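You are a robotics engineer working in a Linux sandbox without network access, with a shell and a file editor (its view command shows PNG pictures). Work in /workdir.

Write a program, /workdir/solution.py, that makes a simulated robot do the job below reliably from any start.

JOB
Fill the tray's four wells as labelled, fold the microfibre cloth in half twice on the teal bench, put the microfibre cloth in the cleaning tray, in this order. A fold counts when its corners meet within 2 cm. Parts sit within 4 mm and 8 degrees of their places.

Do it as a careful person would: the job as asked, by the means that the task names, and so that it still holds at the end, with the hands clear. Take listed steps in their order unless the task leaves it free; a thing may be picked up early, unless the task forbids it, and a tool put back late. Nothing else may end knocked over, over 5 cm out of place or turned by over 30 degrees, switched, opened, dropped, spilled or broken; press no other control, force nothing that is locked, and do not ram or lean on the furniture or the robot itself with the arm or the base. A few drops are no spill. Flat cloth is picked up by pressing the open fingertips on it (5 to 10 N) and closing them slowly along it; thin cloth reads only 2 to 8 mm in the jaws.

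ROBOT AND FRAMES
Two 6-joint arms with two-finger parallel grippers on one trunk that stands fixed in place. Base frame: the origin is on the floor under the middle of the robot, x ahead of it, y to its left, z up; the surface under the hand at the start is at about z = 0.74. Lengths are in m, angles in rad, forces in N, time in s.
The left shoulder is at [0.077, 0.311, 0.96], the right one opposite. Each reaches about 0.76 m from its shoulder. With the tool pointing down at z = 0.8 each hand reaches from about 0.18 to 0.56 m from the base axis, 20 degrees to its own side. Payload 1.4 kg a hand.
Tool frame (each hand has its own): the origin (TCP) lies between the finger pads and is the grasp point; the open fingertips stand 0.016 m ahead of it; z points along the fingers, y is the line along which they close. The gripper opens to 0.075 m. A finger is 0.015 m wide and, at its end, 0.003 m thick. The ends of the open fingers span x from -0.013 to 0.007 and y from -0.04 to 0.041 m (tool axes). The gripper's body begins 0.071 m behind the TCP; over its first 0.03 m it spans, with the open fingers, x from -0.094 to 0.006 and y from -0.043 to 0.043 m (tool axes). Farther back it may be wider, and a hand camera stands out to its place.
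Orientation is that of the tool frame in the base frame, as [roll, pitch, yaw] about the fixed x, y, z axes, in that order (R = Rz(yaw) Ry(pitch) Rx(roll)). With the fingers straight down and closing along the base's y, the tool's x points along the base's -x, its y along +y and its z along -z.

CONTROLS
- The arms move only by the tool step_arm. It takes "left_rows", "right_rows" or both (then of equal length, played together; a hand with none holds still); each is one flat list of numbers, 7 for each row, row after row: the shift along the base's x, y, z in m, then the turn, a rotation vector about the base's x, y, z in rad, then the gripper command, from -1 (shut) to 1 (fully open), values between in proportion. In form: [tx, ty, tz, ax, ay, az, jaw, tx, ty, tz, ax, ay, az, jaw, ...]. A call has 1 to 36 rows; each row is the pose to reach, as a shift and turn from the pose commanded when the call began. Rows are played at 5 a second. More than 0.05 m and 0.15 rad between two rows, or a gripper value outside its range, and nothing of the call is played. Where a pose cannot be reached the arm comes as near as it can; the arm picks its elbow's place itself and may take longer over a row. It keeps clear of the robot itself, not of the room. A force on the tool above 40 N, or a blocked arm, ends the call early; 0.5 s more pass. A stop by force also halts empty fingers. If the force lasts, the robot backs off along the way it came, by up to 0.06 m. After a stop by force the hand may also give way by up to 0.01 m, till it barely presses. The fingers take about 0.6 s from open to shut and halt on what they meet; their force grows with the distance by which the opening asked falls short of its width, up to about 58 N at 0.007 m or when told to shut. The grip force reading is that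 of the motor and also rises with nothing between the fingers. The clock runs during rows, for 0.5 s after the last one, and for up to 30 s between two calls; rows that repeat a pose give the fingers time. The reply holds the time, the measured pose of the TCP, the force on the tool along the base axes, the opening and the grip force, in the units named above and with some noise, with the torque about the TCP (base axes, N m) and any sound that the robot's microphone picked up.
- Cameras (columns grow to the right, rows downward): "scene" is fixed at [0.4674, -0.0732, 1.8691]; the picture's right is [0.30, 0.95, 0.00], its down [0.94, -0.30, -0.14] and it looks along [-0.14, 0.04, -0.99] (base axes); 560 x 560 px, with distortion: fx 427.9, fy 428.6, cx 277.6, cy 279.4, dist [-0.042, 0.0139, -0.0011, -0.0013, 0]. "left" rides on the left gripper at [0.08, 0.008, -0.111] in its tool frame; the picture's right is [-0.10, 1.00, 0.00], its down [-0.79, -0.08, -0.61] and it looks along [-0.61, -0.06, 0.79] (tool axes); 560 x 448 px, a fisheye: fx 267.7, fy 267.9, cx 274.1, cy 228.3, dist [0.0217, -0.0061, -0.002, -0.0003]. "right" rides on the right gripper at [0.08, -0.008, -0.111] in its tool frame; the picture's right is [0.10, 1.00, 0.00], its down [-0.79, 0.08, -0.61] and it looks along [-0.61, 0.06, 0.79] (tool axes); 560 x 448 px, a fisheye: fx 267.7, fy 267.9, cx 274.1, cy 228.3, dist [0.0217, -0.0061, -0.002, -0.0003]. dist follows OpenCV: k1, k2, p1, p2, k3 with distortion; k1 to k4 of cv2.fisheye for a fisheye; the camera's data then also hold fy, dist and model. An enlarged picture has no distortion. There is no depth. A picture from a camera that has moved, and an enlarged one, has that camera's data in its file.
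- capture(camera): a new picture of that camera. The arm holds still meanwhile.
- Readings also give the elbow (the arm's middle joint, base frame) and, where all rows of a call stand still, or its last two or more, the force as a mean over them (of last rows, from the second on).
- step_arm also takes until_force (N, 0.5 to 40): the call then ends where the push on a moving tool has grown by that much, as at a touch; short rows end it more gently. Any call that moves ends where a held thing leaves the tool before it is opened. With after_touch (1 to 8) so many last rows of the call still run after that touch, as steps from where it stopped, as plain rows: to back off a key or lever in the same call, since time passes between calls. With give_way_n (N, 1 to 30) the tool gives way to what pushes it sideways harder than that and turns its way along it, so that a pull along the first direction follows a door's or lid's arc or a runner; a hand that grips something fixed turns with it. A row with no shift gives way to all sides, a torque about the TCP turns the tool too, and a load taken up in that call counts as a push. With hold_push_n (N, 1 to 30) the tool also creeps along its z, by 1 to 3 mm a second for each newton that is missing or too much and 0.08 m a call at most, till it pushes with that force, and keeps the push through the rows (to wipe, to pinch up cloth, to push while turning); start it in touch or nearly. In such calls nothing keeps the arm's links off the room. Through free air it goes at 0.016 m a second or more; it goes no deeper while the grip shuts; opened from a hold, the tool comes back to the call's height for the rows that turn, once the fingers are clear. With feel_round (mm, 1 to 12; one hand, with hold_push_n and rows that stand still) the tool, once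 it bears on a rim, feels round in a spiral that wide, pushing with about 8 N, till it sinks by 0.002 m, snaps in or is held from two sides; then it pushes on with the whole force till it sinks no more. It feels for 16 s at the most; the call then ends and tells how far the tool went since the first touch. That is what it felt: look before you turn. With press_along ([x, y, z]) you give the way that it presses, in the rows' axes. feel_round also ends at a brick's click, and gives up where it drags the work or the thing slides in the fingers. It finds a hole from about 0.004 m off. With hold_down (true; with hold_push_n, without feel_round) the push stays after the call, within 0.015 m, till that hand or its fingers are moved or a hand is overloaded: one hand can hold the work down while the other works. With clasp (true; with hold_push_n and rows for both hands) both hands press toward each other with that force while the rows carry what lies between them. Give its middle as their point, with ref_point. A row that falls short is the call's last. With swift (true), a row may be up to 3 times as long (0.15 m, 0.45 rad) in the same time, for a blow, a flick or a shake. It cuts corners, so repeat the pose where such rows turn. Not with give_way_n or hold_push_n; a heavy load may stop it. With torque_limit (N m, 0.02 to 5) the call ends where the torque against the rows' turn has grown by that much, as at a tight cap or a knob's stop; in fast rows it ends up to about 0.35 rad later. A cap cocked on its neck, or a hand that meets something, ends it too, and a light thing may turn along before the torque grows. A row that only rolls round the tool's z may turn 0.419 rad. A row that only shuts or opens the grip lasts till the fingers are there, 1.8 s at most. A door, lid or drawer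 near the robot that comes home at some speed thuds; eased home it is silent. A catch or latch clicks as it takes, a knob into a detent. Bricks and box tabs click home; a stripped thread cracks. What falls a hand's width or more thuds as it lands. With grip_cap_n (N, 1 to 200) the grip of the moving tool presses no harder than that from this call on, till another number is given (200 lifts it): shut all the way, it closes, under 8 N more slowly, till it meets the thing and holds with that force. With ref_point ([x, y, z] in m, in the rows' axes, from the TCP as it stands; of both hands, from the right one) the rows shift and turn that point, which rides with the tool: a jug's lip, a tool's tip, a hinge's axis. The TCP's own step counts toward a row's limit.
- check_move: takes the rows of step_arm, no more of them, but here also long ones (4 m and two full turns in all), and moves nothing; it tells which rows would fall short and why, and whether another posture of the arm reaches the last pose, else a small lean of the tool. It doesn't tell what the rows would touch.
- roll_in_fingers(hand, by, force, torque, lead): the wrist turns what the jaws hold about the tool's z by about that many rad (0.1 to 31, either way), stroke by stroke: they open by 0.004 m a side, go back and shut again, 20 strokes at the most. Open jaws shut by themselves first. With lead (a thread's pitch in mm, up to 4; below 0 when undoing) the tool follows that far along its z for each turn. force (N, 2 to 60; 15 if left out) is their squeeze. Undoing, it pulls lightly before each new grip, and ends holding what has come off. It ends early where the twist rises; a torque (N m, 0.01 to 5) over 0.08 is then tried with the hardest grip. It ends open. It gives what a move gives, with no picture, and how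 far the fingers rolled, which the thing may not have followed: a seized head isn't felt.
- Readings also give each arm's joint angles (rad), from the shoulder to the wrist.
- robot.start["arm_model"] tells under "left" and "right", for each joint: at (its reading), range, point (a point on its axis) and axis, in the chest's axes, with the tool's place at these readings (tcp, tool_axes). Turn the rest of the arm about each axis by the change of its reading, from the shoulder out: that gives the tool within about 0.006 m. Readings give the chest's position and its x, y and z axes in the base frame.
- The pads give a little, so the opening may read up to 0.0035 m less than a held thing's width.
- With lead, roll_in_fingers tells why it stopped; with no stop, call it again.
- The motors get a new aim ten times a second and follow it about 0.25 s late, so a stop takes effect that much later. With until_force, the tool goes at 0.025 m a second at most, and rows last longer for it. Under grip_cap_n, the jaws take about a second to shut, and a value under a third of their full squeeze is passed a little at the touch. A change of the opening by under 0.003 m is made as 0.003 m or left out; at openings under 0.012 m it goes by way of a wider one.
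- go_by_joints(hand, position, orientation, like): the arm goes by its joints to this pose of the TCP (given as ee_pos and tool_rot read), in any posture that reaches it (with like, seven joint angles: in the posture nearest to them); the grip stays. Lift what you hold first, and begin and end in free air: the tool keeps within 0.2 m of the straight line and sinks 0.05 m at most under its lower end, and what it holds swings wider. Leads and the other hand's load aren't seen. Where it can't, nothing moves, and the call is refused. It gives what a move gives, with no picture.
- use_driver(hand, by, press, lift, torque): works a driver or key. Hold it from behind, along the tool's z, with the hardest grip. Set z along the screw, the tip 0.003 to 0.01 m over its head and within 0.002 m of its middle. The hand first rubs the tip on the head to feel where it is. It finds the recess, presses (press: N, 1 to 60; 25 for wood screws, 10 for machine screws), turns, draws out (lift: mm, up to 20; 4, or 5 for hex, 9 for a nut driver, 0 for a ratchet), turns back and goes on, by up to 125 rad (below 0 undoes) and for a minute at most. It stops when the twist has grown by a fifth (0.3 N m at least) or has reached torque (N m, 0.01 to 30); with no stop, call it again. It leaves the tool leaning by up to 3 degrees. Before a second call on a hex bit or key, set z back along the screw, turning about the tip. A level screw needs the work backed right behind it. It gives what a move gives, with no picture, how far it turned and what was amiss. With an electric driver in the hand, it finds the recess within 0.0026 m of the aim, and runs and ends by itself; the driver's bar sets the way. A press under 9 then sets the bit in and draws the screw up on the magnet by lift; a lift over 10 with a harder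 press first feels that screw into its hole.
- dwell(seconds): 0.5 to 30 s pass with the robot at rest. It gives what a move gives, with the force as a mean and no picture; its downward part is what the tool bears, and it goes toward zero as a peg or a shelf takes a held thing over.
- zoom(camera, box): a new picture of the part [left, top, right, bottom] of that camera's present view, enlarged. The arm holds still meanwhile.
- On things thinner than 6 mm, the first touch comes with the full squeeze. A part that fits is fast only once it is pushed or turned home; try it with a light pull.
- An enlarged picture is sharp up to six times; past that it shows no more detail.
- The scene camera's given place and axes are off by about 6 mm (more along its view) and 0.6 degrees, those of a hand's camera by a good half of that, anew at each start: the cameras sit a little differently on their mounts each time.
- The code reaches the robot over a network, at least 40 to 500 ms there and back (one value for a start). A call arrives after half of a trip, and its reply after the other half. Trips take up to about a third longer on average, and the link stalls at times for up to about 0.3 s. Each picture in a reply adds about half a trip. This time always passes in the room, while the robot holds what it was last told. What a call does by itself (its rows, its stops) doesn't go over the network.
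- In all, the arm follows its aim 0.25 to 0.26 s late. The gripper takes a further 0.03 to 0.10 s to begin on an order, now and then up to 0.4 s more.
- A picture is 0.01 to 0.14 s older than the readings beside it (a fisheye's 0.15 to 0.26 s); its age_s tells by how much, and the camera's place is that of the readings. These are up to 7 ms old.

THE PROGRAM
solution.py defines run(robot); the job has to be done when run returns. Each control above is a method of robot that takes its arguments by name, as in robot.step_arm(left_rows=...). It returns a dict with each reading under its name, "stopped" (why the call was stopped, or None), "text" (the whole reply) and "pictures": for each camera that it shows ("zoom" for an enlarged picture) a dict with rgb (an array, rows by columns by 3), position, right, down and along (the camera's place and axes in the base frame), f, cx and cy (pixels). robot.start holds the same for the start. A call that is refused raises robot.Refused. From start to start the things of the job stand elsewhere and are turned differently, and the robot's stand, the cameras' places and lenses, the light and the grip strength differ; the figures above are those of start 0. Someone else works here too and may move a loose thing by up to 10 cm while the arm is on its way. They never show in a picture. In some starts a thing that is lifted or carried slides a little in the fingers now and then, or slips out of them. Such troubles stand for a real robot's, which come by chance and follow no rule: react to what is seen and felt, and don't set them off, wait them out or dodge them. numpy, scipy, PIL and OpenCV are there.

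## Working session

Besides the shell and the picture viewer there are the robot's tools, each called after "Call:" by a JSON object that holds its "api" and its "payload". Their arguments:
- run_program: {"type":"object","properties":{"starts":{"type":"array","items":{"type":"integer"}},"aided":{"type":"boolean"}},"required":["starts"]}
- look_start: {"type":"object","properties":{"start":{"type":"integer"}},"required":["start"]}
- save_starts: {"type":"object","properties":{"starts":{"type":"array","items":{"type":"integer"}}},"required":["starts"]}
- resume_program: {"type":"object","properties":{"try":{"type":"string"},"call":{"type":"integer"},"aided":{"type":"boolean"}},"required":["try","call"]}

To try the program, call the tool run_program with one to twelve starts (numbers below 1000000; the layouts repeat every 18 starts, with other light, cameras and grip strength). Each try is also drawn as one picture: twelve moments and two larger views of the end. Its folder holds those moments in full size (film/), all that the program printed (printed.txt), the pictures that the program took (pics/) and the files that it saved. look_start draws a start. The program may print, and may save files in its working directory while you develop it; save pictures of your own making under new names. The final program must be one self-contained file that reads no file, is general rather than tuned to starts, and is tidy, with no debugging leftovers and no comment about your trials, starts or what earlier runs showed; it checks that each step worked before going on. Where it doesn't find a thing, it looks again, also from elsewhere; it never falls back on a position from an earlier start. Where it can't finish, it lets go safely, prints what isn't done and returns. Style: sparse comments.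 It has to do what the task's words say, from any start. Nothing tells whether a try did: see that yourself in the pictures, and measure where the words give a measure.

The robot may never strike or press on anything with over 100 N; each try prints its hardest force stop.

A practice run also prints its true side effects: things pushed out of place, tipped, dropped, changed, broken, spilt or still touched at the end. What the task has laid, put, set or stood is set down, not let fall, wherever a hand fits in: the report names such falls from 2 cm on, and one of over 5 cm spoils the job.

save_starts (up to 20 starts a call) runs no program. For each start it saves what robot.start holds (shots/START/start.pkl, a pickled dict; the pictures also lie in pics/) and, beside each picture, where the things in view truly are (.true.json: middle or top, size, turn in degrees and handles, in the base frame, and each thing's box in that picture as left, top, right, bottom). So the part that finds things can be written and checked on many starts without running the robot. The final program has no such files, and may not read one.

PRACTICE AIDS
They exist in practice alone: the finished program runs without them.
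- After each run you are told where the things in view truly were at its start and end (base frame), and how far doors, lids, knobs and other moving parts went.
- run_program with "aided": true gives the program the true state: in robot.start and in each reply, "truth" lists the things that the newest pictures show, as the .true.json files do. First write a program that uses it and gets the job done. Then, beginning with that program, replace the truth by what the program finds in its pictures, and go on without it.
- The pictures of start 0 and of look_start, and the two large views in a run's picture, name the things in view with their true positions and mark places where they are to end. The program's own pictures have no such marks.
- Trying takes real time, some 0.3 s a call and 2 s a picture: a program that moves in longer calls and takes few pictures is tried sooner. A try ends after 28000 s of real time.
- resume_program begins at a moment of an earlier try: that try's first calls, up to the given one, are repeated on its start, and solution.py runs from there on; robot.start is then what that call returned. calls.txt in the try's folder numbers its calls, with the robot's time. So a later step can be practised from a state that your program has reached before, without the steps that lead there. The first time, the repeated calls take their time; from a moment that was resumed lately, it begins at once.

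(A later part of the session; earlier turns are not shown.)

```bash
cd /workdir && cat exp.py; cat sum.sh dry.py build.sh
```

```text
import sys; sys.path.insert(0,'/workdir')
from core import *
from harness import *
def zoom_tips(rig,a,tag,r=0.05):
    P,R=a.pose(); save(rig.look(a,P+np.array([[r,r,0.016],[-r,-r,0.016]])@R.T),tag)
def low(R): return TIP*-R[2,2]+0.005*abs(R[2,0])
def pinch(rig,goals,w,force=7,rows=10,top=0.742,tag='p'):
    rig.play({a:line(a.state(),(at(p,0.79),R,w)) for a,(p,R) in goals.items()})
    rig.settle({a:(at(p,0.79),R) for a,(p,R) in goals.items()},0.002,2)
    rig.play({a:line(a.state(),(at(p,top+low(R)-0.001),R,w),0.012) for a,(p,R) in goals.items()},free=False)
    for a in goals: st(a,'down')
    lead={a:a.aim+a.strain(-force*UP) for a in goals}
    s=rig.send({a:[(a.aim+(lead[a]-a.aim)*k/4,w) for k in (1,2,3,4,4)] for a in goals},free=False)
    for a in goals: st(a,'press'); zoom_tips(rig,a,tag+'_0'+a.name[0])
    for _ in range(3):
        s=rig.send({a:[(lead[a],a.jaw)]*2+[(lead[a],a.jaw*(1-k/rows)) for k in range(1,rows+1)]+[(lead[a],0)]*2 for a in goals},free=False)
        for a in goals: st(a,'pinch')
        if not s: break
        rows=5
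    for a in goals: zoom_tips(rig,a,tag+'_1'+a.name[0])
def gaps(C): return np.round(norm(C[:,None]-C[None])*1e3).astype(int)[np.triu_indices(4,1)]
def report(rig,tag,pts=None):
    v=rig.overhead(); C=corners(rig); c=C.mean(0); t=rig.robot.truth['microfibre cloth']
    c=np.array(t['centre']); v=rig.overhead(c+np.array([[0.17,0.17,0],[-0.17,-0.17,0],[0.17,-0.17,0],[-0.17,0.17,0]])); save(v,tag)
    say(tag,np.round(C*1e3).astype(int).tolist(),"top",t["top_z"])
    return C
def drag(rig,goals,w,force=7,top=0.743,step=0.008):
    rig.play({a:line(a.state(),(at(p,0.79),R,w)) for a,(p,q,R) in goals.items()})
    rig.settle({a:(at(p,0.79),R) for a,(p,q,R) in goals.items()},0.002,2)
    rig.play({a:line(a.state(),(at(p,top+low(R)-0.001),R,w),0.012) for a,(p,q,R) in goals.items()},free=False)
    lead={a:a.strain(-force*UP) for a in goals}
    s=rig.send({a:[(a.aim+lead[a]*k/4,w) for k in (1,2,3,4,4)] for a in goals},free=False)
    for a in goals: st(a,'press')
    aims={}
    for a,(p,q,R) in goals.items():
        P=a.pose()[0]; path=a.aims(line((P,R,w),(at(q,P[2]),R,w),step))
        aims[a]=[(x+lead[a]*1.3,j) for x,j in path+path[-1:]*2]
    rig.send(aims,free=False)
    for a in goals: st(a,'dragged')
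    rig.play({a:line(a.state(),(at(a.pose()[0],0.81),a.pose()[1],w),0.012) for a in goals})
def sweep(rig,a,edge,inward,yaw,w=0.04,gap=0.006,force=6,thick=0.003,share=1.0,tilt=0.0,rows=10,tag='s',extra=0.0):
    R=tool(yaw,tilt); across=R[:,1]*np.sign(R[:,1]@inward)
    R=rot(np.cross(across,UP)*((thick+extra)/w))@R
    p=edge+across*(w/2-gap)
    rig.move(a,at(p,0.79),R,w); rig.settle({a:(at(p,0.79),R)},0.0015,2)
    rig.play({a:line(a.state(),(at(p,BENCH+thick/2+low(R)-0.0015),R,w),0.012)},free=False); st(a,'down')
    lead=a.strain(-force*UP)
    rig.send({a:[(a.aim+lead*k/4,w) for k in (1,2,3,4,4)]},free=False); st(a,'press'); zoom_tips(rig,a,tag+'0')
    P=a.pose()[0]; q0=a.joints(P,R,a.q); base=a.aim.copy()
    for part in ((1,rows//2+1),(rows//2+1,rows+1)):
        aims=[]
        for k in range(*part):
            s=k/rows; dq=a.joints(P+across*share*s*w/2,R,a.q)-q0
            aims.append((base+dq,w*(1-s)))
        rig.send({a:aims+aims[-1:]*2},free=False); st(a,'close'); zoom_tips(rig,a,tag+str(part[0]))
    rig.send({a:[(a.aim,0)]*3},free=False); st(a,'shut')
def low(R): return max(0.0155*-R[2,2]-x*R[2,0] for x in (-0.004,0.007))
def scoop(rig,goals,w=0.042,gap=0.005,force=6,thick=0.0013,share=0.0,rows=8,tag='s',stages=1,extra=0.0,pics=True):
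    plan={}
    for a,(edge,inward,R) in goals.items():
        across=R[:,1]*np.sign(R[:,1]@inward)
        R=rot(np.cross(across,UP)*((thick+extra)/w))@R
        plan[a]=(edge+across*(w/2-gap)-at(R[:,2],0)*TIP,R,across)
    rig.play({a:line(a.state(),(at(p,0.775),R,w)) for a,(p,R,_) in plan.items()})
    rig.settle({a:(at(p,0.775),R) for a,(p,R,_) in plan.items()},0.0015,2)
    rig.play({a:line(a.state(),(at(p,BENCH+thick/2+low(R)),R,w),0.012) for a,(p,R,_) in plan.items()},free=False)
    for a in plan: say('   off',np.round((a.pose()[0]-plan[a][0])[:2]*1e3,1))
    rig.send({a:[(a.aim+a.strain(-force*UP)*k/3,w) for k in (1,2,3,3)] for a in plan},free=False)
    base={}
    for a,(p,R,across) in plan.items():
        st(a,'press'); P=a.pose()[0]
        if pics: zoom_tips(rig,a,tag+a.name[0]+'0',0.04)
        base[a]=(a.aim.copy(),a.joints(P+across*share*w/2,R,a.q)-a.joints(P,R,a.q))
    for n,part in enumerate(np.array_split(np.arange(1,rows+1),stages)):
        ks=list(part)+[part[-1]]*3
        s=rig.send({a:[(b+dq*k/rows,w*(1-k/rows)) for k in ks] for a,(b,dq) in base.items()},free=False)
        for _ in range(3):
            if not s: break
            k=part[-1]
            s=rig.send({a:[(b+dq*(1-a.opening/w),a.opening)]*2+[(b+dq*k/rows,w*(1-k/rows))]*4 for a,(b,dq) in base.items()},free=False)
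        for a in plan:
            st(a,'close')
            if pics: zoom_tips(rig,a,tag+a.name[0]+str(n+1),0.04)
def sheet(rig,c=None,ahead=0):
    if c is None: c=outline(rig.overhead()).mean(0)
    v=rig.overhead(c+np.array([[0.2,0.2,0],[-0.2,-0.2,0],[0.2,-0.2,0],[-0.2,0.2,0]]))
    return quad(outline(v),ahead)
def press(rig,a,p,R,force=5,w=0.0,top=0.743,hold=5):
    rig.move(a,at(p,0.79),R,w); rig.play({a:line(a.state(),(at(p,top+low(R)),R,w),0.012)},free=False)
    rig.send({a:[(a.aim+a.strain(-force*UP)*min(1,k/3),w) for k in range(1,3+hold)]},free=False); st(a,'press')
    rig.move(a,at(p,0.80),R,w)
def variant():
    return int(os.getcwd().split('start')[-1])//18
def side_view(rig,a,c,tag):
    p=np.array([c[0]-0.02,c[1]+a.side*0.24,0.86]); R=tool(-a.side*np.pi/2,0.85)
    try: rig.swing({a:(p,R,OPEN)}); save(rig.look(a),tag)
    except Trouble as e: say(e)
def guarded(f):
    def run(robot):
        try: f(robot)
        except Exception: say(traceback.format_exc()[-700:])
    return run
def pinch2(rig,goals,w,force=7,rows=10,top=0.7413,tag='p',pics=True):
    plan={a:(p-at(R[:,2],0)*TIP,R) for a,(p,R) in goals.items()}
    z=lambda R,h: top+low(R)+h
    rig.play({a:line(a.state(),(at(p,z(R,0.025)),R,w)) for a,(p,R) in plan.items()})
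    rig.play({a:line(a.state(),(at(p,z(R,0.006)),R,w),0.008) for a,(p,R) in plan.items()})
    rig.settle({a:(at(p,z(R,0.005)),R) for a,(p,R) in plan.items()},0.0012,3)
    rig.send({a:[(a.aim+(a.joints(at(a.pose()[0],z(R,0)),a.pose()[1],a.q)-a.q+a.strain(-force*UP))*k/4,w) for k in (1,2,3,4,4)] for a,(p,R) in plan.items()},free=False)
    for a,(p,R) in plan.items():
        say('   off',a.name,np.round((a.pose()[0]-p)@R[:,1]*1e3,1)); st(a,'press')
    base={a:a.aim.copy() for a in plan}
    s=rig.send({a:[(base[a],w*(1-k/rows)) for k in list(range(1,rows+1))+[rows]*3] for a in plan},free=False)
    for _ in range(3):
        if not s: break
        s=rig.send({a:[(base[a],a.opening)]*2+[(base[a],a.opening/2)]+[(base[a],0)]*4 for a in plan},free=False)
    for a in plan:
        st(a,'shut')
        if pics: zoom_tips(rig,a,tag+a.name[0],0.04)
def mism(C,ey): return np.round([(C[0]-C[1])@ey*1e3,(C[3]-C[2])@ey*1e3,(C[0]-C[1])@np.cross(ey,UP)*1e3,(C[3]-C[2])@np.cross(ey,UP)*1e3])
def lay(rig,pair,end,ahead,hang,roll=0.9,run=0.17,tag=None,last=0.012):
    u=heading(ahead)
    S=lambda s,h,r: np.r_[at(end,BENCH+h)+s*u,ahead,r]
    pair.carry([S(run,hang+0.02,0)])
    if tag: report(rig,tag+'0'); save(rig.look(list(pair.seats)[0]),tag+'h0')
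    pair.carry([S(run-0.02,hang-0.005,0.1),S(run-0.08,hang-0.045,0.4)],0.012)
    if tag: report(rig,tag+'1'); save(rig.look(list(pair.seats)[0]),tag+'h1')
    pair.carry([S(0.02,0.04,roll),S(0,last,roll)],0.012)
    if tag: report(rig,tag+'2'); save(rig.look(list(pair.seats)[0]),tag+'h2')
def let_go(rig,pair,w=0.016):
    arms=list(pair.seats)
    rig.play({a:line(a.state(),(a.pose()[0]+w/2*abs(a.pose()[1][2,1])*UP,a.pose()[1],w),rows=4) for a in arms},rest=2)
    back=-heading(pair.station[3])
    rig.play({a:route([a.state(),(a.pose()[0]-0.03*a.pose()[1][:,2]+0.02*back,a.pose()[1],w),(a.pose()[0]-0.03*a.pose()[1][:,2]+0.03*back+0.08*UP,a.pose()[1],w)],step=0.012) for a in arms})
d=np.radians
def frame(C):
    ey=unit(C[0]-C[1]+C[3]-C[2]); ey=unit(at(ey,0)); return C.mean(0),np.cross(ey,UP),ey
def natural(a,p,tilts=(0.1,0.2,0.3,0.45,0.6,0.75)):
    for t in tilts:
        R=tool(bearing(p-a.shoulder),t)
        if a.joints(p+0.07*UP+0.02*unit(at(p-a.shoulder,0)),R) is not None: return R
def predrag(rig,C,goal,yaw=0.0,force=5):
    c,ex,ey=frame(C); L,Rr=rig.arms
    turn=wrap(yaw-bearing(ex))
    T=lambda p,s: at(c+(at(goal,c[2])-c)*s+rot(turn*s*UP)@(p-c),p[2])
    depth=0.03
    while min(T(C[k]+depth*ex,s)[0] for k in (0,1) for s in (0,1))<0.29: depth+=0.01
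    spots={L:at(C[0]+depth*ex-0.03*ey,BENCH+LAYER),Rr:at(C[1]+depth*ex+0.03*ey,BENCH+LAYER)}
    G={a:(p,tool(0,0.12)) for a,p in spots.items()}
    rig.swing({a:(at(g[0],0.86),g[1],0.0) for a,g in G.items()})
    land(rig,G,0.0,force)
    n=int(max(norm(T(p,1)-p) for p in spots.values())/0.008)+2
    aims={}
    for a,p in spots.items():
        P,R=a.pose(); push=a.strain(-force*UP)
        path=a.aims([(P+T(p,s)-p,R,0.0) for s in np.arange(1,n+1)/n])
        aims[a]=[(q+push,j) for q,j in path+path[-1:]*2]
    rig.send(aims,free=False)
    for a in spots: st(a,'dragged')
    rig.rise(*rig.arms,height=0.86)
def halves(rig,tag,ex):
    C=corners(rig); out=[]
    for a,(n,f) in zip(rig.arms,((0,3),(1,2))):
        p,R=a.pose(); p=p+toe(R); out+=[(p-C[n])@ex,(C[f]-p)@ex]
    say(tag,'halves near/far L,R',np.round(np.array(out)*1e3))
def fold1(rig,C,w,force,inset=0.04,xf=0.37,tag='f',roll=0.8):
    c,ex,ey=frame(C); L,Rr=rig.arms; yaw=bearing(ex)
    G={L:(at((C[0]+C[3])/2-inset*ey,BENCH+LAYER),tool(yaw-np.pi/2,d(8))),Rr:(at((C[1]+C[2])/2+inset*ey,BENCH+LAYER),tool(yaw+np.pi/2,d(8)))}
    rig.swing({a:(at(g[0],0.86),g[1],w) for a,g in G.items()})
    aims=land(rig,G,w,force)
    for a in G: st(a,'press')
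    report(rig,tag+'p'); halves(rig,'pressed',ex)
    gather(rig,aims,10); rig.grip({a:0 for a in G},1,2,free=False)
    for a in G: st(a,'shut')
    report(rig,tag+'g'); halves(rig,'gathered',ex)
    pair=Grip(rig,list(G),yaw); m=pair.station[:3]
    pair.carry([np.r_[m+0.165*UP,yaw,0]],0.015); report(rig,tag+'u')
    lay(rig,pair,np.array([xf,m[1],0]),yaw,0.145,roll=roll,run=0.16); report(rig,tag+'l')
    let_go(rig,pair); rig.park(*rig.arms); C=report(rig,tag+'e'); say('FOLD1 near-far L',np.round((C[0]-C[3])*1e3),'R',np.round((C[1]-C[2])*1e3))
def fold2(rig,C,w,force,share,yend,tag='s'):
    c,ex,ey=frame(C); L,Rr=rig.arms; yaw=bearing(ex)
    far,near=(C[2]+C[3])/2,(C[0]+C[1])/2
    G={Rr:(at(far+(near-far)*share,BENCH+2*LAYER),tool(yaw,d(25)))}
    rig.swing({a:(at(g[0],0.84),g[1],w) for a,g in G.items()})
    aims=land(rig,G,w,force); st(Rr,'press'); report(rig,tag+'p')
    gather(rig,aims,12); rig.grip({Rr:0},1,2,free=False); st(Rr,'shut'); report(rig,tag+'g'); save(rig.look(Rr),tag+'gh')
    ah=yaw+np.pi/2
    pair=Grip(rig,[Rr],ah); m=pair.station[:3]
    pair.carry([np.r_[m+0.17*UP,ah,0]],0.012); st(Rr,'up'); report(rig,tag+'u'); save(rig.look(Rr),tag+'uh')
    lay(rig,pair,np.array([m[0],yend,0]),ah,0.14,roll=0.8,run=0.16); st(Rr,'laid')
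    let_go(rig,pair); save(rig.look(Rr),tag+'r')
    rig.park(Rr); C=report(rig,tag+'e'); say('FOLD2',gaps(C))
def pair_pinch(rig,spots,ahead,tilts,w,force,rows,tag):
    G={a:(p,tool(ahead-a.side*np.pi/2,t)) for a,p,t in zip(rig.arms,spots,tilts)}
    apart={a:(at(g[0],0.84)+0.03*a.side*left_of(ahead),g[1],w) for a,g in G.items()}
    rig.swing(apart)
    aims=land(rig,G,w,force)
    for a in G: st(a,'press'); say('   off',np.round((a.pose()[0]+toe(a.pose()[1])-G[a][0])@rot(ahead*UP)*1e3,1))
    report(rig,tag+'p')
    gather(rig,aims,rows); rig.grip({a:0 for a in G},1,2,free=False)
    for a in G: st(a,'shut'); save(rig.look(a),tag+'g'+a.name[0])
    report(rig,tag+'g')
    return Grip(rig,list(G),ahead)
def turn_lay(rig,pair,centre,th,tag,roll=0.8,hang=0.13):
    m=pair.station; u=heading(th)
    pair.carry([np.r_[m[:3]+0.15*UP,m[3],0]],0.015); report(rig,tag+'u')
    lay(rig,pair,centre-0.058*u,th,hang,roll=roll,run=0.15); report(rig,tag+'l')
    for a in pair.seats: st(a,'laid')
    let_go(rig,pair); rig.park(*pair.seats); return report(rig,tag+'e')
def foldA(rig,C,inset,rows,centre,th):
    c,ex,ey=frame(C)
    pair=pair_pinch(rig,[at((C[0]+C[3])/2-inset*ey,BENCH+LAYER),at((C[1]+C[2])/2+inset*ey,BENCH+LAYER)],bearing(ex),d([8,8]),0.074,8,rows,'f')
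    halves(rig,'gathered',ex)
    C=turn_lay(rig,pair,centre,th,'f'); T=rot(th*UP)
    say('FOLD1 near-far L',np.round((C[0]-C[3])@T*1e3),'R',np.round((C[1]-C[2])@T*1e3))
def foldB(rig,th,centre,th2,insets=(0.018,0.022),tilts=(8,44),w=0.074):
    C=sheet(rig,ahead=th); ey=unit(at(C[3]-C[2],0)); ex=np.cross(ey,UP)
    far=(C[2]+C[3])/2; width=(far-(C[0]+C[1])/2)@ex; say('width',width)
    pair=pair_pinch(rig,[at(far-insets[0]*ex,BENCH+2*LAYER),at(far-(width-insets[1])*ex,BENCH+2*LAYER)],bearing(ex)-np.pi/2,d(tilts),w,9,14,'s')
    C=turn_lay(rig,pair,centre,th2,'s'); say('FOLD2',gaps(C),np.round((C-C[0])@rot(th2*UP)*1e3)[1:].tolist())
def gather2(rig,aims,leads,pace=0.005):
    for _ in range(5):
        w={a:a.opening for a in aims}
        n=int(max(w[a]+leads[a] for a in aims)/pace)+3
        stop=rig.send({a:[(aim,w[a])]+[(aim,float(np.clip(w[a]+leads[a]-k*pace,0,w[a]))) for k in range(1,n)] for a,aim in aims.items()},free=False)
        if not stop: return
        leads={a:0 for a in aims}
def pair_pinch(rig,spots,ahead,tilts,w,forces,leads,tag):
    G={a:(p,tool(ahead-a.side*np.pi/2,t)) for a,p,t in zip(rig.arms,spots,tilts)}
    apart={a:(at(g[0],0.84)+0.03*a.side*left_of(ahead),g[1],w) for a,g in G.items()}
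    rig.swing(apart)
    aims=land(rig,G,w,min(forces))
    aims={a:aims[a]+a.strain(-(f-min(forces))*UP) for a,f in zip(rig.arms,forces)}
    if forces[0]!=forces[1]: rig.send({a:[(q,w)]*3 for a,q in aims.items()},free=False)
    for a in G: st(a,'press'); say('   off',np.round((a.pose()[0]+toe(a.pose()[1])-G[a][0])@rot(ahead*UP)*1e3,1))
    report(rig,tag+'p')
    gather2(rig,aims,dict(zip(rig.arms,leads))); rig.grip({a:0 for a in G},1,2,free=False)
    for a in G: st(a,'shut'); save(rig.look(a,learn=False),tag+'g'+a.name[0])
    report(rig,tag+'g')
    return Grip(rig,list(G),ahead)
def turn_lay(rig,pair,centre,th,tag,roll=0.75,hang=0.148,drag=0.025):
    m=pair.station; u=heading(th); end=centre-0.058*u
    pair.carry([np.r_[m[:3]+0.15*UP,m[3],0]],0.015); report(rig,tag+'u')
    A=np.linspace(0,np.pi/2,13); arc=[np.r_[at(end,BENCH+max(0.012,hang*np.cos(a)))+u*(hang*(1-np.sin(a))+drag*(1-a/A[-1])),th,min(roll,a)] for a in A]
    pair.carry([arc[0]+[0,0,0.005,0,0]]); report(rig,tag+'v')
    pair.carry(arc,0.012); report(rig,tag+'l')
    for a in pair.seats: st(a,'laid')
    let_go(rig,pair); rig.park(*pair.seats); return report(rig,tag+'e')
def foldA(rig,C,inset,leads,centre,th):
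    c,ex,ey=frame(C)
    pair=pair_pinch(rig,[at((C[0]+C[3])/2-inset*ey,BENCH+LAYER),at((C[1]+C[2])/2+inset*ey,BENCH+LAYER)],bearing(ex),d([8,8]),0.074,(8,8),leads,'f')
< truncated 1 character >   halves(rig,'gathered',ex)
    C=turn_lay(rig,pair,centre,th,'f'); T=rot(th*UP)
    say('FOLD1 near-far L',np.round((C[0]-C[3])@T*1e3),'R',np.round((C[1]-C[2])@T*1e3))
def foldB(rig,th,centre,th2,forces,leads,insets=(0.018,0.022),tilts=(8,44),w=0.074):
    C=sheet(rig,ahead=th); ey=unit(at(C[3]-C[2],0)); ex=np.cross(ey,UP)
    far=(C[2]+C[3])/2; width=(far-(C[0]+C[1])/2)@ex; say('width',width)
    pair=pair_pinch(rig,[at(far-insets[0]*ex,BENCH+2*LAYER),at(far-(width-insets[1])*ex,BENCH+2*LAYER)],bearing(ex)-np.pi/2,d(tilts),w,forces,leads,'s')
    C=corners(rig); say('slip',np.round([(C[0]-C[3])@ey*1e3,(C[2]-C[1])@ey*1e3]))
    C=turn_lay(rig,pair,centre,th2,'s'); say('FOLD2',gaps(C),np.round((C-C[0])@rot(th2*UP)*1e3)[1:].tolist())
def hp(a,m,ahead,roll,tilt,flip=1):
    R=rot(ahead*UP)@rot([0,-roll,0])@tool(flip*np.pi/2,tilt)
    return m-R@[0.002,0,0.013],R,a.jaw
def go(rig,a,keys,step=0.015,flip=1,rest=1):
    rows=[]
    for k0,k1 in zip(keys,keys[1:]):
        k0,k1=np.array(k0,float),np.array(k1,float); ch=k1-k0
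        n=int(max(norm(ch[:3])/step,np.abs(ch[3:]).max()/0.07))+1
        rows+=[k0+ch*i/n for i in range(1,n+1)]
    rows=np.array(rows)
    for r in rows:
        while a.joints(*hp(a,r[:3]+[0.005,0,0],*r[3:],flip)[:2]) is None and r[4]<1.1: r[4]+=0.05
    apart=np.abs(np.arange(len(rows))[:,None]-np.arange(len(rows))); rows[:,4]=(rows[:,4]-0.07*apart).max(1)
    rig.play({a:[hp(a,r[:3],*r[3:],flip) for r in rows]},rest); return rows[-1]
def watch(rig,a,target,tag,frm,z=0.87,pitch=1.1,dist=0.2):
    u=heading(frm); R=tool(frm+np.pi,pitch-0.65); p=at(target+dist*u,z)
    try: rig.swing({a:(p,R,OPEN)}); save(rig.look(a,learn=False),tag)
    except Trouble as e: say(e)
def centre_pinch(rig,th,inset=0.02,tilt=44,w=0.074):
    Rr=rig.right
    C=sheet(rig,ahead=th); ey=unit(at(C[3]-C[2],0)); ex=np.cross(ey,UP)
    far=(C[2]+C[3])/2; width=(far-(C[0]+C[1])/2)@ex
    G={Rr:(at(far-(width-inset)*ex,BENCH+2*LAYER),tool(bearing(ex),d(tilt)))}
    rig.swing({a:(at(g[0],0.84),g[1],w) for a,g in G.items()})
    aims=land(rig,G,w,9); report(rig,'sp'); gather2(rig,aims,{Rr:0}); rig.grip({Rr:0},1,2,free=False); st(Rr,'shut'); report(rig,'sg')
    p,R=Rr.pose(); return np.r_[p+R@[0.002,0,0.013],bearing(ex)-np.pi/2,0,d(tilt)]
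def rel(C,th): return np.round((C-C[0])@rot(th*UP)*1e3)[1:].tolist()
def startno(): return int(os.getcwd().split('start')[-1].split('_')[0])
def peek(rig,tag=None,c=None):
    c=np.array(rig.robot.truth['microfibre cloth']['centre']) if c is None and 'microfibre cloth' in rig.robot.truth else (np.array([0.45,0.08,0.74]) if c is None else c)
    v=rig.overhead(at(c,0.76)+np.array([[0.17,0.17,0],[-0.17,-0.17,0],[0.17,-0.17,0],[-0.17,0.17,0]]))
    if tag: save(v,tag)
    return corners(rig)
def rel2(C,th):
    D=np.round((C-C.mean(0))@rot(th*UP)*1e3).astype(int)
    return 'max %2d along %s across %s up %s'%(gaps(C).max(),D[:,0],D[:,1],np.round((C[:,2]-BENCH)*1e3).astype(int))
def pinchB(rig,th,forces=(9,9),leads=(0,0),insets=(0.018,0.022),tilts=(8,44),w=0.074):
    C=sheet(rig,ahead=th); ey=unit(at(C[3]-C[2],0)); ex=np.cross(ey,UP)
    far=(C[2]+C[3])/2; width=(far-(C[0]+C[1])/2)@ex; say('width',width)
    pair=pair_pinch(rig,[at(far-insets[0]*ex,BENCH+2*LAYER),at(far-(width-insets[1])*ex,BENCH+2*LAYER)],bearing(ex)-np.pi/2,d(tilts),w,forces,leads,'s')
    C=corners(rig); say('slip',np.round([(C[0]-C[3])@ey*1e3,(C[2]-C[1])@ey*1e3]))
    return pair
def path_lay(pair,end,th,keys,step=0.012):
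    u=heading(th); S=lambda s,h,r: np.r_[at(end,BENCH+h)+s*u,th,r]
    pair.carry([S(keys[0][0],0.155,0.1)])
    pair.carry([S(*k) for k in keys],step)
def turn_lay(rig,pair,centre,th,tag,roll=0.8,hang=0.13):
    m=pair.station; u=heading(th)
    pair.carry([np.r_[m[:3]+0.15*UP,m[3],0]],0.015)
    path_lay(pair,centre-0.058*u,th,[(0.16,0.135,0.1),(0.1,0.1,0.35),(0,0.012,0.8)])
    let_go(rig,pair,0.03); rig.park(*pair.seats); return peek(rig,tag+'e')
def first(robot):
    rig=Rig(Spy(robot)); rig.calibrate(); rig.park(*rig.arms)
    C=sheet(rig); foldA(rig,C,0.022,(0,0.015),np.array([0.47,0.09,0]),d(46)); checkpoint(rig,rig,'f1')
    return rig
def two_handed(rig,insets,tilts=(8,44)):
    pair=pinchB(rig,d(46),insets=insets,tilts=tilts); checkpoint(pair,rig,'g2')
    m=pair.station; pair.carry([np.r_[m[:3]+0.15*UP,m[3],0]],0.015); say('hang',rel2(peek(rig,'u'),m[3]))
    path_lay(pair,np.array([0.355,0.09,0]),0,[(0.195,0.135,0.1),(0.15,0.112,0.28),(0,0.012,0.8)]); say('laid',rel2(peek(rig,'l'),0))
    let_go(rig,pair,0.036); rig.park(*rig.arms); say('END',rel2(peek(rig,'e'),0)); checkpoint(rig,rig,'f2')
def one_handed(rig,share,tilt=25):
    Rr=rig.right; th=d(46); w=0.074
    C=sheet(rig,ahead=th); ey=unit(at(C[3]-C[2],0)); ex=np.cross(ey,UP)
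    far=(C[2]+C[3])/2; width=(far-(C[0]+C[1])/2)@ex
    G={Rr:(at(far-share*width*ex,BENCH+2*LAYER),tool(bearing(ex),d(tilt)))}
    rig.swing({a:(at(g[0],0.84),g[1],w) for a,g in G.items()})
    aims=land(rig,G,w,10); gather2(rig,aims,{Rr:0}); rig.grip({Rr:0},1,2,free=False); st(Rr,'shut')
    C=peek(rig,'sg'); say('slip',np.round([(C[0]-C[3])@ey*1e3,(C[2]-C[1])@ey*1e3]))
    pair=Grip(rig,[Rr],bearing(ex)-np.pi/2); checkpoint(pair,rig,'g2'); m=pair.station
    pair.carry([np.r_[m[:3]+0.16*UP,m[3],0]],0.015); say('hang',rel2(peek(rig,'u'),m[3]))
    watch(rig,rig.left,m[:3],'w0',d(120),z=0.84,pitch=1.55); rig.park(rig.left)
    t2=d(-10)
    path_lay(pair,np.array([0.34,0.07,0]),t2,[(0.23,0.15,0.1),(0.16,0.115,0.28),(0,0.012,0.8)]); say('laid',rel2(peek(rig,'l'),t2))
    let_go(rig,pair,0.036); rig.park(Rr); say('END',rel2(peek(rig,'e'),t2)); checkpoint(rig,rig,'f2')
def hp(a,m,ahead,roll,tilt,flip=1):
    R=rot(ahead*UP)@rot([0,-roll,0])@tool(flip*np.pi/2,tilt)
    return m-R@[0.002,0,0.013],R,a.jaw
def diamond(rig,inset=0.02,w=0.074,tilt=44,air=0,lays=1):
    L,Rr=rig.arms; th0=d(46)
    C=sheet(rig,ahead=th0); ey=unit(at(C[3]-C[2],0)); ex=np.cross(ey,UP)
    far=(C[2]+C[3])/2; width=(far-(C[0]+C[1])/2)@ex
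    G={Rr:(at(far-(width-inset)*ex,BENCH+2*LAYER),tool(bearing(ex),d(tilt)))}
    rig.swing({a:(at(g[0],0.84),g[1],w) for a,g in G.items()})
    aims=land(rig,G,w,10); gather2(rig,aims,{Rr:0}); rig.grip({Rr:0},1,2,free=False); st(Rr,'shut')
    C=peek(rig,'sg'); say('slip',np.round([(C[0]-C[3])@ey*1e3,(C[2]-C[1])@ey*1e3]))
    p,R=Rr.pose(); k=np.r_[p+R@[0.002,0,0.013],bearing(ex)-np.pi/2,0,d(tilt)]
    th=d(38); u=heading(th); end=np.array([0.32,-0.02,BENCH])
    k=go(rig,Rr,[k,k+[0.02,0.02,0.12,0,0,0],k+[0.02,0.02,0.215,0,0,0]]); C=peek(rig,'u'); say('hang',rel2(C,k[3]))
    S=lambda s,h,r: np.r_[end+s*u+h*UP,th,r,d(air)]
    k=S(0.2,0.215,0.75); rig.play({Rr:line(Rr.state(),hp(Rr,k[:3],*k[3:]),0.015,0.07)})
    for n in range(lays):
        k=go(rig,Rr,[k,S(0.27,0.2,0.85)]); C=peek(rig,'v%d'%n); say('hang',rel2(C,th))
        k=go(rig,Rr,[k,S(0.2,0.165,0.8),S(0,0.012,0.8)],0.012); say('laid',rel2(peek(rig,'l%d'%n),th))
        if n<lays-1: k=go(rig,Rr,[k,S(0.1,0.12,0.6),S(0.17,0.215,0.7)])
    let_go(rig,Grip(rig,[Rr],th),0.036); rig.park(Rr); say('END',rel2(peek(rig,'e'),th)); checkpoint(rig,rig,'f2')
def cp(robot,tag,run='036'): return restore(robot,'%s_start%d/cp_%s.pkl'%(run,startno(),tag))
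def stripframe(rig,th=d(46)):
    C=sheet(rig,ahead=th); ey=unit(at(C[3]-C[2],0)); ex=np.cross(ey,UP)
    far=(C[2]+C[3])/2; return far,ex,ey,(far-(C[0]+C[1])/2)@ex
def slip(rig,ey,C0=None):
    C=peek(rig); s='slip %s'%np.round([(C[0]-C[3])@ey*1e3,(C[2]-C[1])@ey*1e3])
    if C0 is not None: s+=' moved B,T left %s right %s'%(np.round([(C0[0]-C[0])@ey*1e3,(C0[3]-C[3])@ey*1e3]),np.round([(C[1]-C0[1])@ey*1e3,(C[2]-C0[2])@ey*1e3]))
    say(s); return C
def staged(rig,forces,insets=(0.022,0.022),tilts=(5,46),stages=(60,45,30,15,0),w=0.074):
    L,Rr=rig.arms; far,ex,ey,width=stripframe(rig); ahead=bearing(ex)-np.pi/2
    spots=[at(far-insets[0]*ex,BENCH+2*LAYER),at(far-(width-insets[1])*ex,BENCH+2*LAYER)]
    G={a:(p,tool(ahead-a.side*np.pi/2,d(t))) for a,p,t in zip(rig.arms,spots,tilts)}
    rig.swing({a:(at(g[0],0.83)+0.02*(a.side<0)*-ex,g[1],w) for a,g in G.items()})
    aims=land(rig,G,w,min(forces)); aims={a:aims[a]+a.strain(-(f-min(forces))*UP) for a,f in zip(rig.arms,forces)}
    rig.send({a:[(q,w)]*3 for a,q in aims.items()},free=False); C0=slip(rig,ey)
    for a in G: st(a,'press')
    for n,o in enumerate(stages):
        for _ in range(3):
            s=rig.send({a:[(q,j) for j in np.linspace(a.opening,o/1e3,4)]+[(q,o/1e3)]*2 for a,q in aims.items()},free=False)
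            if not s: break
        slip(rig,ey,C0); save(rig.look(L,at(far,0.745)+np.array([0.045*ey,-0.045*ey]),learn=False),'z%d'%n)
    return Grip(rig,list(G),ahead)
def runno():
    b=os.path.basename(os.getcwd()); return int(b[:3]) if b[:3].isdigit() else int(os.environ.get('RUN',0))
def one(rig,share=0.4,w=0.074,force=10,tilt=24,pace=0.005,shift=0.0,lane=0.33,yend=-0.02,th0=d(46)):
    Rr=rig.right; far,ex,ey,width=stripframe(rig,th0); say('PARAM share',share,'w',w,'F',force,'pace',pace,'shift',shift,'width %.0f'%(width*1e3))
    G={Rr:(at(far-share*width*ex+shift*ey,BENCH+2*LAYER),tool(bearing(ex),d(tilt)))}
    rig.swing({a:(at(g[0],0.83),g[1],w) for a,g in G.items()})
    aims=land(rig,G,w,force); C0=slip(rig,ey); gather2(rig,aims,{Rr:0},pace); rig.grip({Rr:0},1,2,free=False); st(Rr,'shut'); slip(rig,ey,C0); peek(rig,'sg')
    pair=Grip(rig,[Rr],bearing(ex)+np.pi/2); checkpoint(pair,rig,'g2'); m=pair.station
    pair.carry([np.r_[m[:3]+0.175*UP-0.02*ex,m[3],0]],0.015); say('hang',rel2(peek(rig,'u'),m[3]))
    t2=d(90)
    pair.carry([np.r_[lane,yend+0.24,BENCH+0.175,t2,0.2]])
    pair.carry([np.r_[lane,yend+0.18,BENCH+0.12,t2,0.3],np.r_[lane,yend,BENCH+0.012,t2,0.8]],0.012); say('laid',rel2(peek(rig,'l'),t2))
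    let_go(rig,pair,0.036); rig.park(Rr); say('END',rel2(peek(rig,'e'),t2)); checkpoint(rig,rig,'f2')
def eye(rig,a,tag,down=0.03,r=0.05):
    P,R=a.pose(); save(rig.look(a,P-down*UP+np.array([r*R[:,1],-r*R[:,1]])+0.02*R[:,0],learn=False),tag)
def first(robot,offset=0.0,site=(0.46,0.11),th=d(46)):
    rig=Rig(Spy(robot)); rig.calibrate(); rig.park(*rig.arms)
    C=sheet(rig); c,ex,ey=frame(C); inset=0.022
    pair=pair_pinch(rig,[at((C[0]+C[3])/2-inset*ey+offset/2*ex,BENCH+LAYER),at((C[1]+C[2])/2+inset*ey+offset/2*ex,BENCH+LAYER)],bearing(ex),d([8,8]),0.074,(8,8),(0,0.015),'f')
    checkpoint(pair,rig,'g1')
    C=turn_lay(rig,pair,np.r_[site,0],th,'f'); T=rot(th*UP)
    say('FOLD1 near-far L',np.round((C[0]-C[3])@T*1e3),'R',np.round((C[1]-C[2])@T*1e3)); checkpoint(rig,rig,'f1')
    return rig
def margin_fold(rig,insets=(0.002,0.022),tilts=(8,44),forces=(8,9),w=(0.074,0.074),leads=(0,0),th=d(46)):
    L,Rr=rig.arms; far,ex,ey,width=stripframe(rig,th); ahead=bearing(ex)-np.pi/2; say('PARAM',insets,tilts,forces,w,'width %.0f'%(width*1e3))
    spots=[at(far-insets[0]*ex,BENCH+LAYER),at(far-(width-insets[1])*ex,BENCH+2*LAYER)]
    G={a:(p,tool(ahead-a.side*np.pi/2,d(t))) for a,p,t in zip(rig.arms,spots,tilts)}
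    rig.swing({L:(at(G[L][0],0.83)+[-0.03,0.03,0],G[L][1],w[0]),Rr:(at(G[Rr][0],0.83)-0.04*ex,G[Rr][1],w[1])})
    aims=land(rig,G,w[0],min(forces)); aims={a:aims[a]+a.strain(-(f-min(forces))*UP) for a,f in zip(rig.arms,forces)}
    rig.send({a:[(q,a.jaw)]*3 for a,q in aims.items()},free=False); C0=slip(rig,ey)
    for a in G: say('   off',np.round((a.pose()[0]+toe(a.pose()[1])-G[a][0])@np.array([ex,ey,UP]).T*1e3,1))
    Z=lambda t: save(rig.look(L,at(far,0.745)+np.array([0.045*ey,-0.045*ey]),learn=False),t)
    Z('z0'); gather2(rig,aims,dict(zip(rig.arms,leads))); rig.grip({a:0 for a in G},1,2,free=False); slip(rig,ey,C0); Z('z1')
    pair=Grip(rig,list(G),ahead); checkpoint(pair,rig,'g2')
    m=pair.station; pair.carry([np.r_[m[:3]+0.16*UP-[0.02,0,0],m[3],0]],0.015); say('hang',rel2(peek(rig,'u'),m[3])); eye(rig,L,'z2')
    path_lay(pair,np.array([0.355,0.10,0]),0,[(0.195,0.135,0.1),(0.15,0.112,0.28),(0,0.012,0.8)]); say('laid',rel2(peek(rig,'l'),0))
    let_go(rig,pair,0.036); rig.park(*rig.arms); say('END',rel2(peek(rig,'e'),0)); checkpoint(rig,rig,'f2')
#!/bin/bash
for r in $(ls -d /workdir/runs/* | tail -$1); do echo "== $(basename $r)"; grep -E "${2:-FOLD1|slip|^hang|^laid|^END|step_arm|OutOfReach:|Trouble:|Error}" $r/dev.txt | cut -c1-${W:-150}; done
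import sys,os,pickle,glob,json,numpy as np,importlib
sys.path.insert(0,'/workdir')
import core
from core import *
from PIL import Image
def load_pic(f):
    j=json.load(open(f[:-4]+'.json')); j['rgb']=np.array(Image.open(f).convert('RGB')); return j
class Dry:
    class Refused(Exception): pass
    def __init__(s,rig,run,call):
        s.rig=rig; s.start={}; s.t=0; s.q={a.name:a.q.copy() for a in rig.arms}; s.c={a.name:a.aim.copy() for a in rig.arms}; s.j={a.name:a.jaw for a in rig.arms}
        s.pic=None; s.run=run
    def reply(s):
        r=dict(t=s.t,text='t: 0',stopped=None,pictures={},truth=s.truth)
        for a in s.rig.arms:
            p,R=a.chain.pose(s.q[a.name]); n=a.name
            r[n+'_ee_pos']=p; r[n+'_tool_rot']=Rotation.from_matrix(R).as_euler('xyz'); r[n+'_joint angles']=np.insert(s.q[n],2,0)
            r[n+'_opening']=max(s.j[n],0.004); r[n+'_grasp_force']=0; r[n+'_ft_force']=[0,0,0]
        return r
    def step_arm(s,**k):
        for a in s.rig.arms:
            rows=k.get(a.name+'_rows')
            if rows is None: continue
            p0,R0=a.chain.pose(s.c[a.name])
            for row in np.reshape(rows,(-1,7)):
                q,miss=a.chain.solve(p0+row[:3],rot(row[3:6])@R0,s.c[a.name]); s.c[a.name]=q; s.j[a.name]=(row[6]+1)/2*OPEN
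                s.q[a.name]=np.clip(s.q[a.name],q-a.droop-FRICTION,q-a.droop+FRICTION)
                P,Q=a.model(s.q[a.name],a.terms())[:2]
                if (P+toe(Q))[2]<BENCH: s.q[a.name]=a.joints(P+UP*(BENCH-(P+toe(Q))[2]),Q,s.q[a.name]) if a.joints(P+UP*(BENCH-(P+toe(Q))[2]),Q,s.q[a.name]) is not None else s.q[a.name]
        s.t+=len(rows if rows is not None else k.get('left_rows'))/35+0.5
        return s.reply()
    def capture(s,camera):
        r=s.reply(); r['pictures']={camera:s.pic}; return r
    def zoom(s,camera,box):
        r=s.reply(); r['pictures']={'zoom':s.pic}; return r
if __name__=='__main__':
    run,tag=sys.argv[1:3]
    os.makedirs('/workdir/tmp/dry_'+run.split('_')[1],exist_ok=True); os.chdir('/workdir/tmp/dry_'+run.split('_')[1])
    import harness,exp,solution
    def say(*a): print(*a)
    def restore(robot,path):
        obj=pickle.load(open('/workdir/runs/%s/cp_%s.pkl'%(run,tag),'rb')); rig=getattr(obj,'rig',obj)
        dry=Dry(rig,run,0); dry.pic=load_pic(sorted(glob.glob('/workdir/runs/%s/pics/*zoom*.png'%run))[int(sys.argv[3])])
        dry.truth=[dict(name='microfibre cloth',centre=[0.45,0.1,0.74],own_corners=np.zeros((4,3)),top_z=0)]
        rig.robot=harness.Spy(dry); rig.robot.keep(dry.reply()); return obj
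    for m in (harness,exp,solution): m.say=say; m.restore=restore; m.checkpoint=lambda *a:None
    solution.run(None)
#!/bin/bash
cd /workdir
cat src/[1-8]*.py > core.py
```

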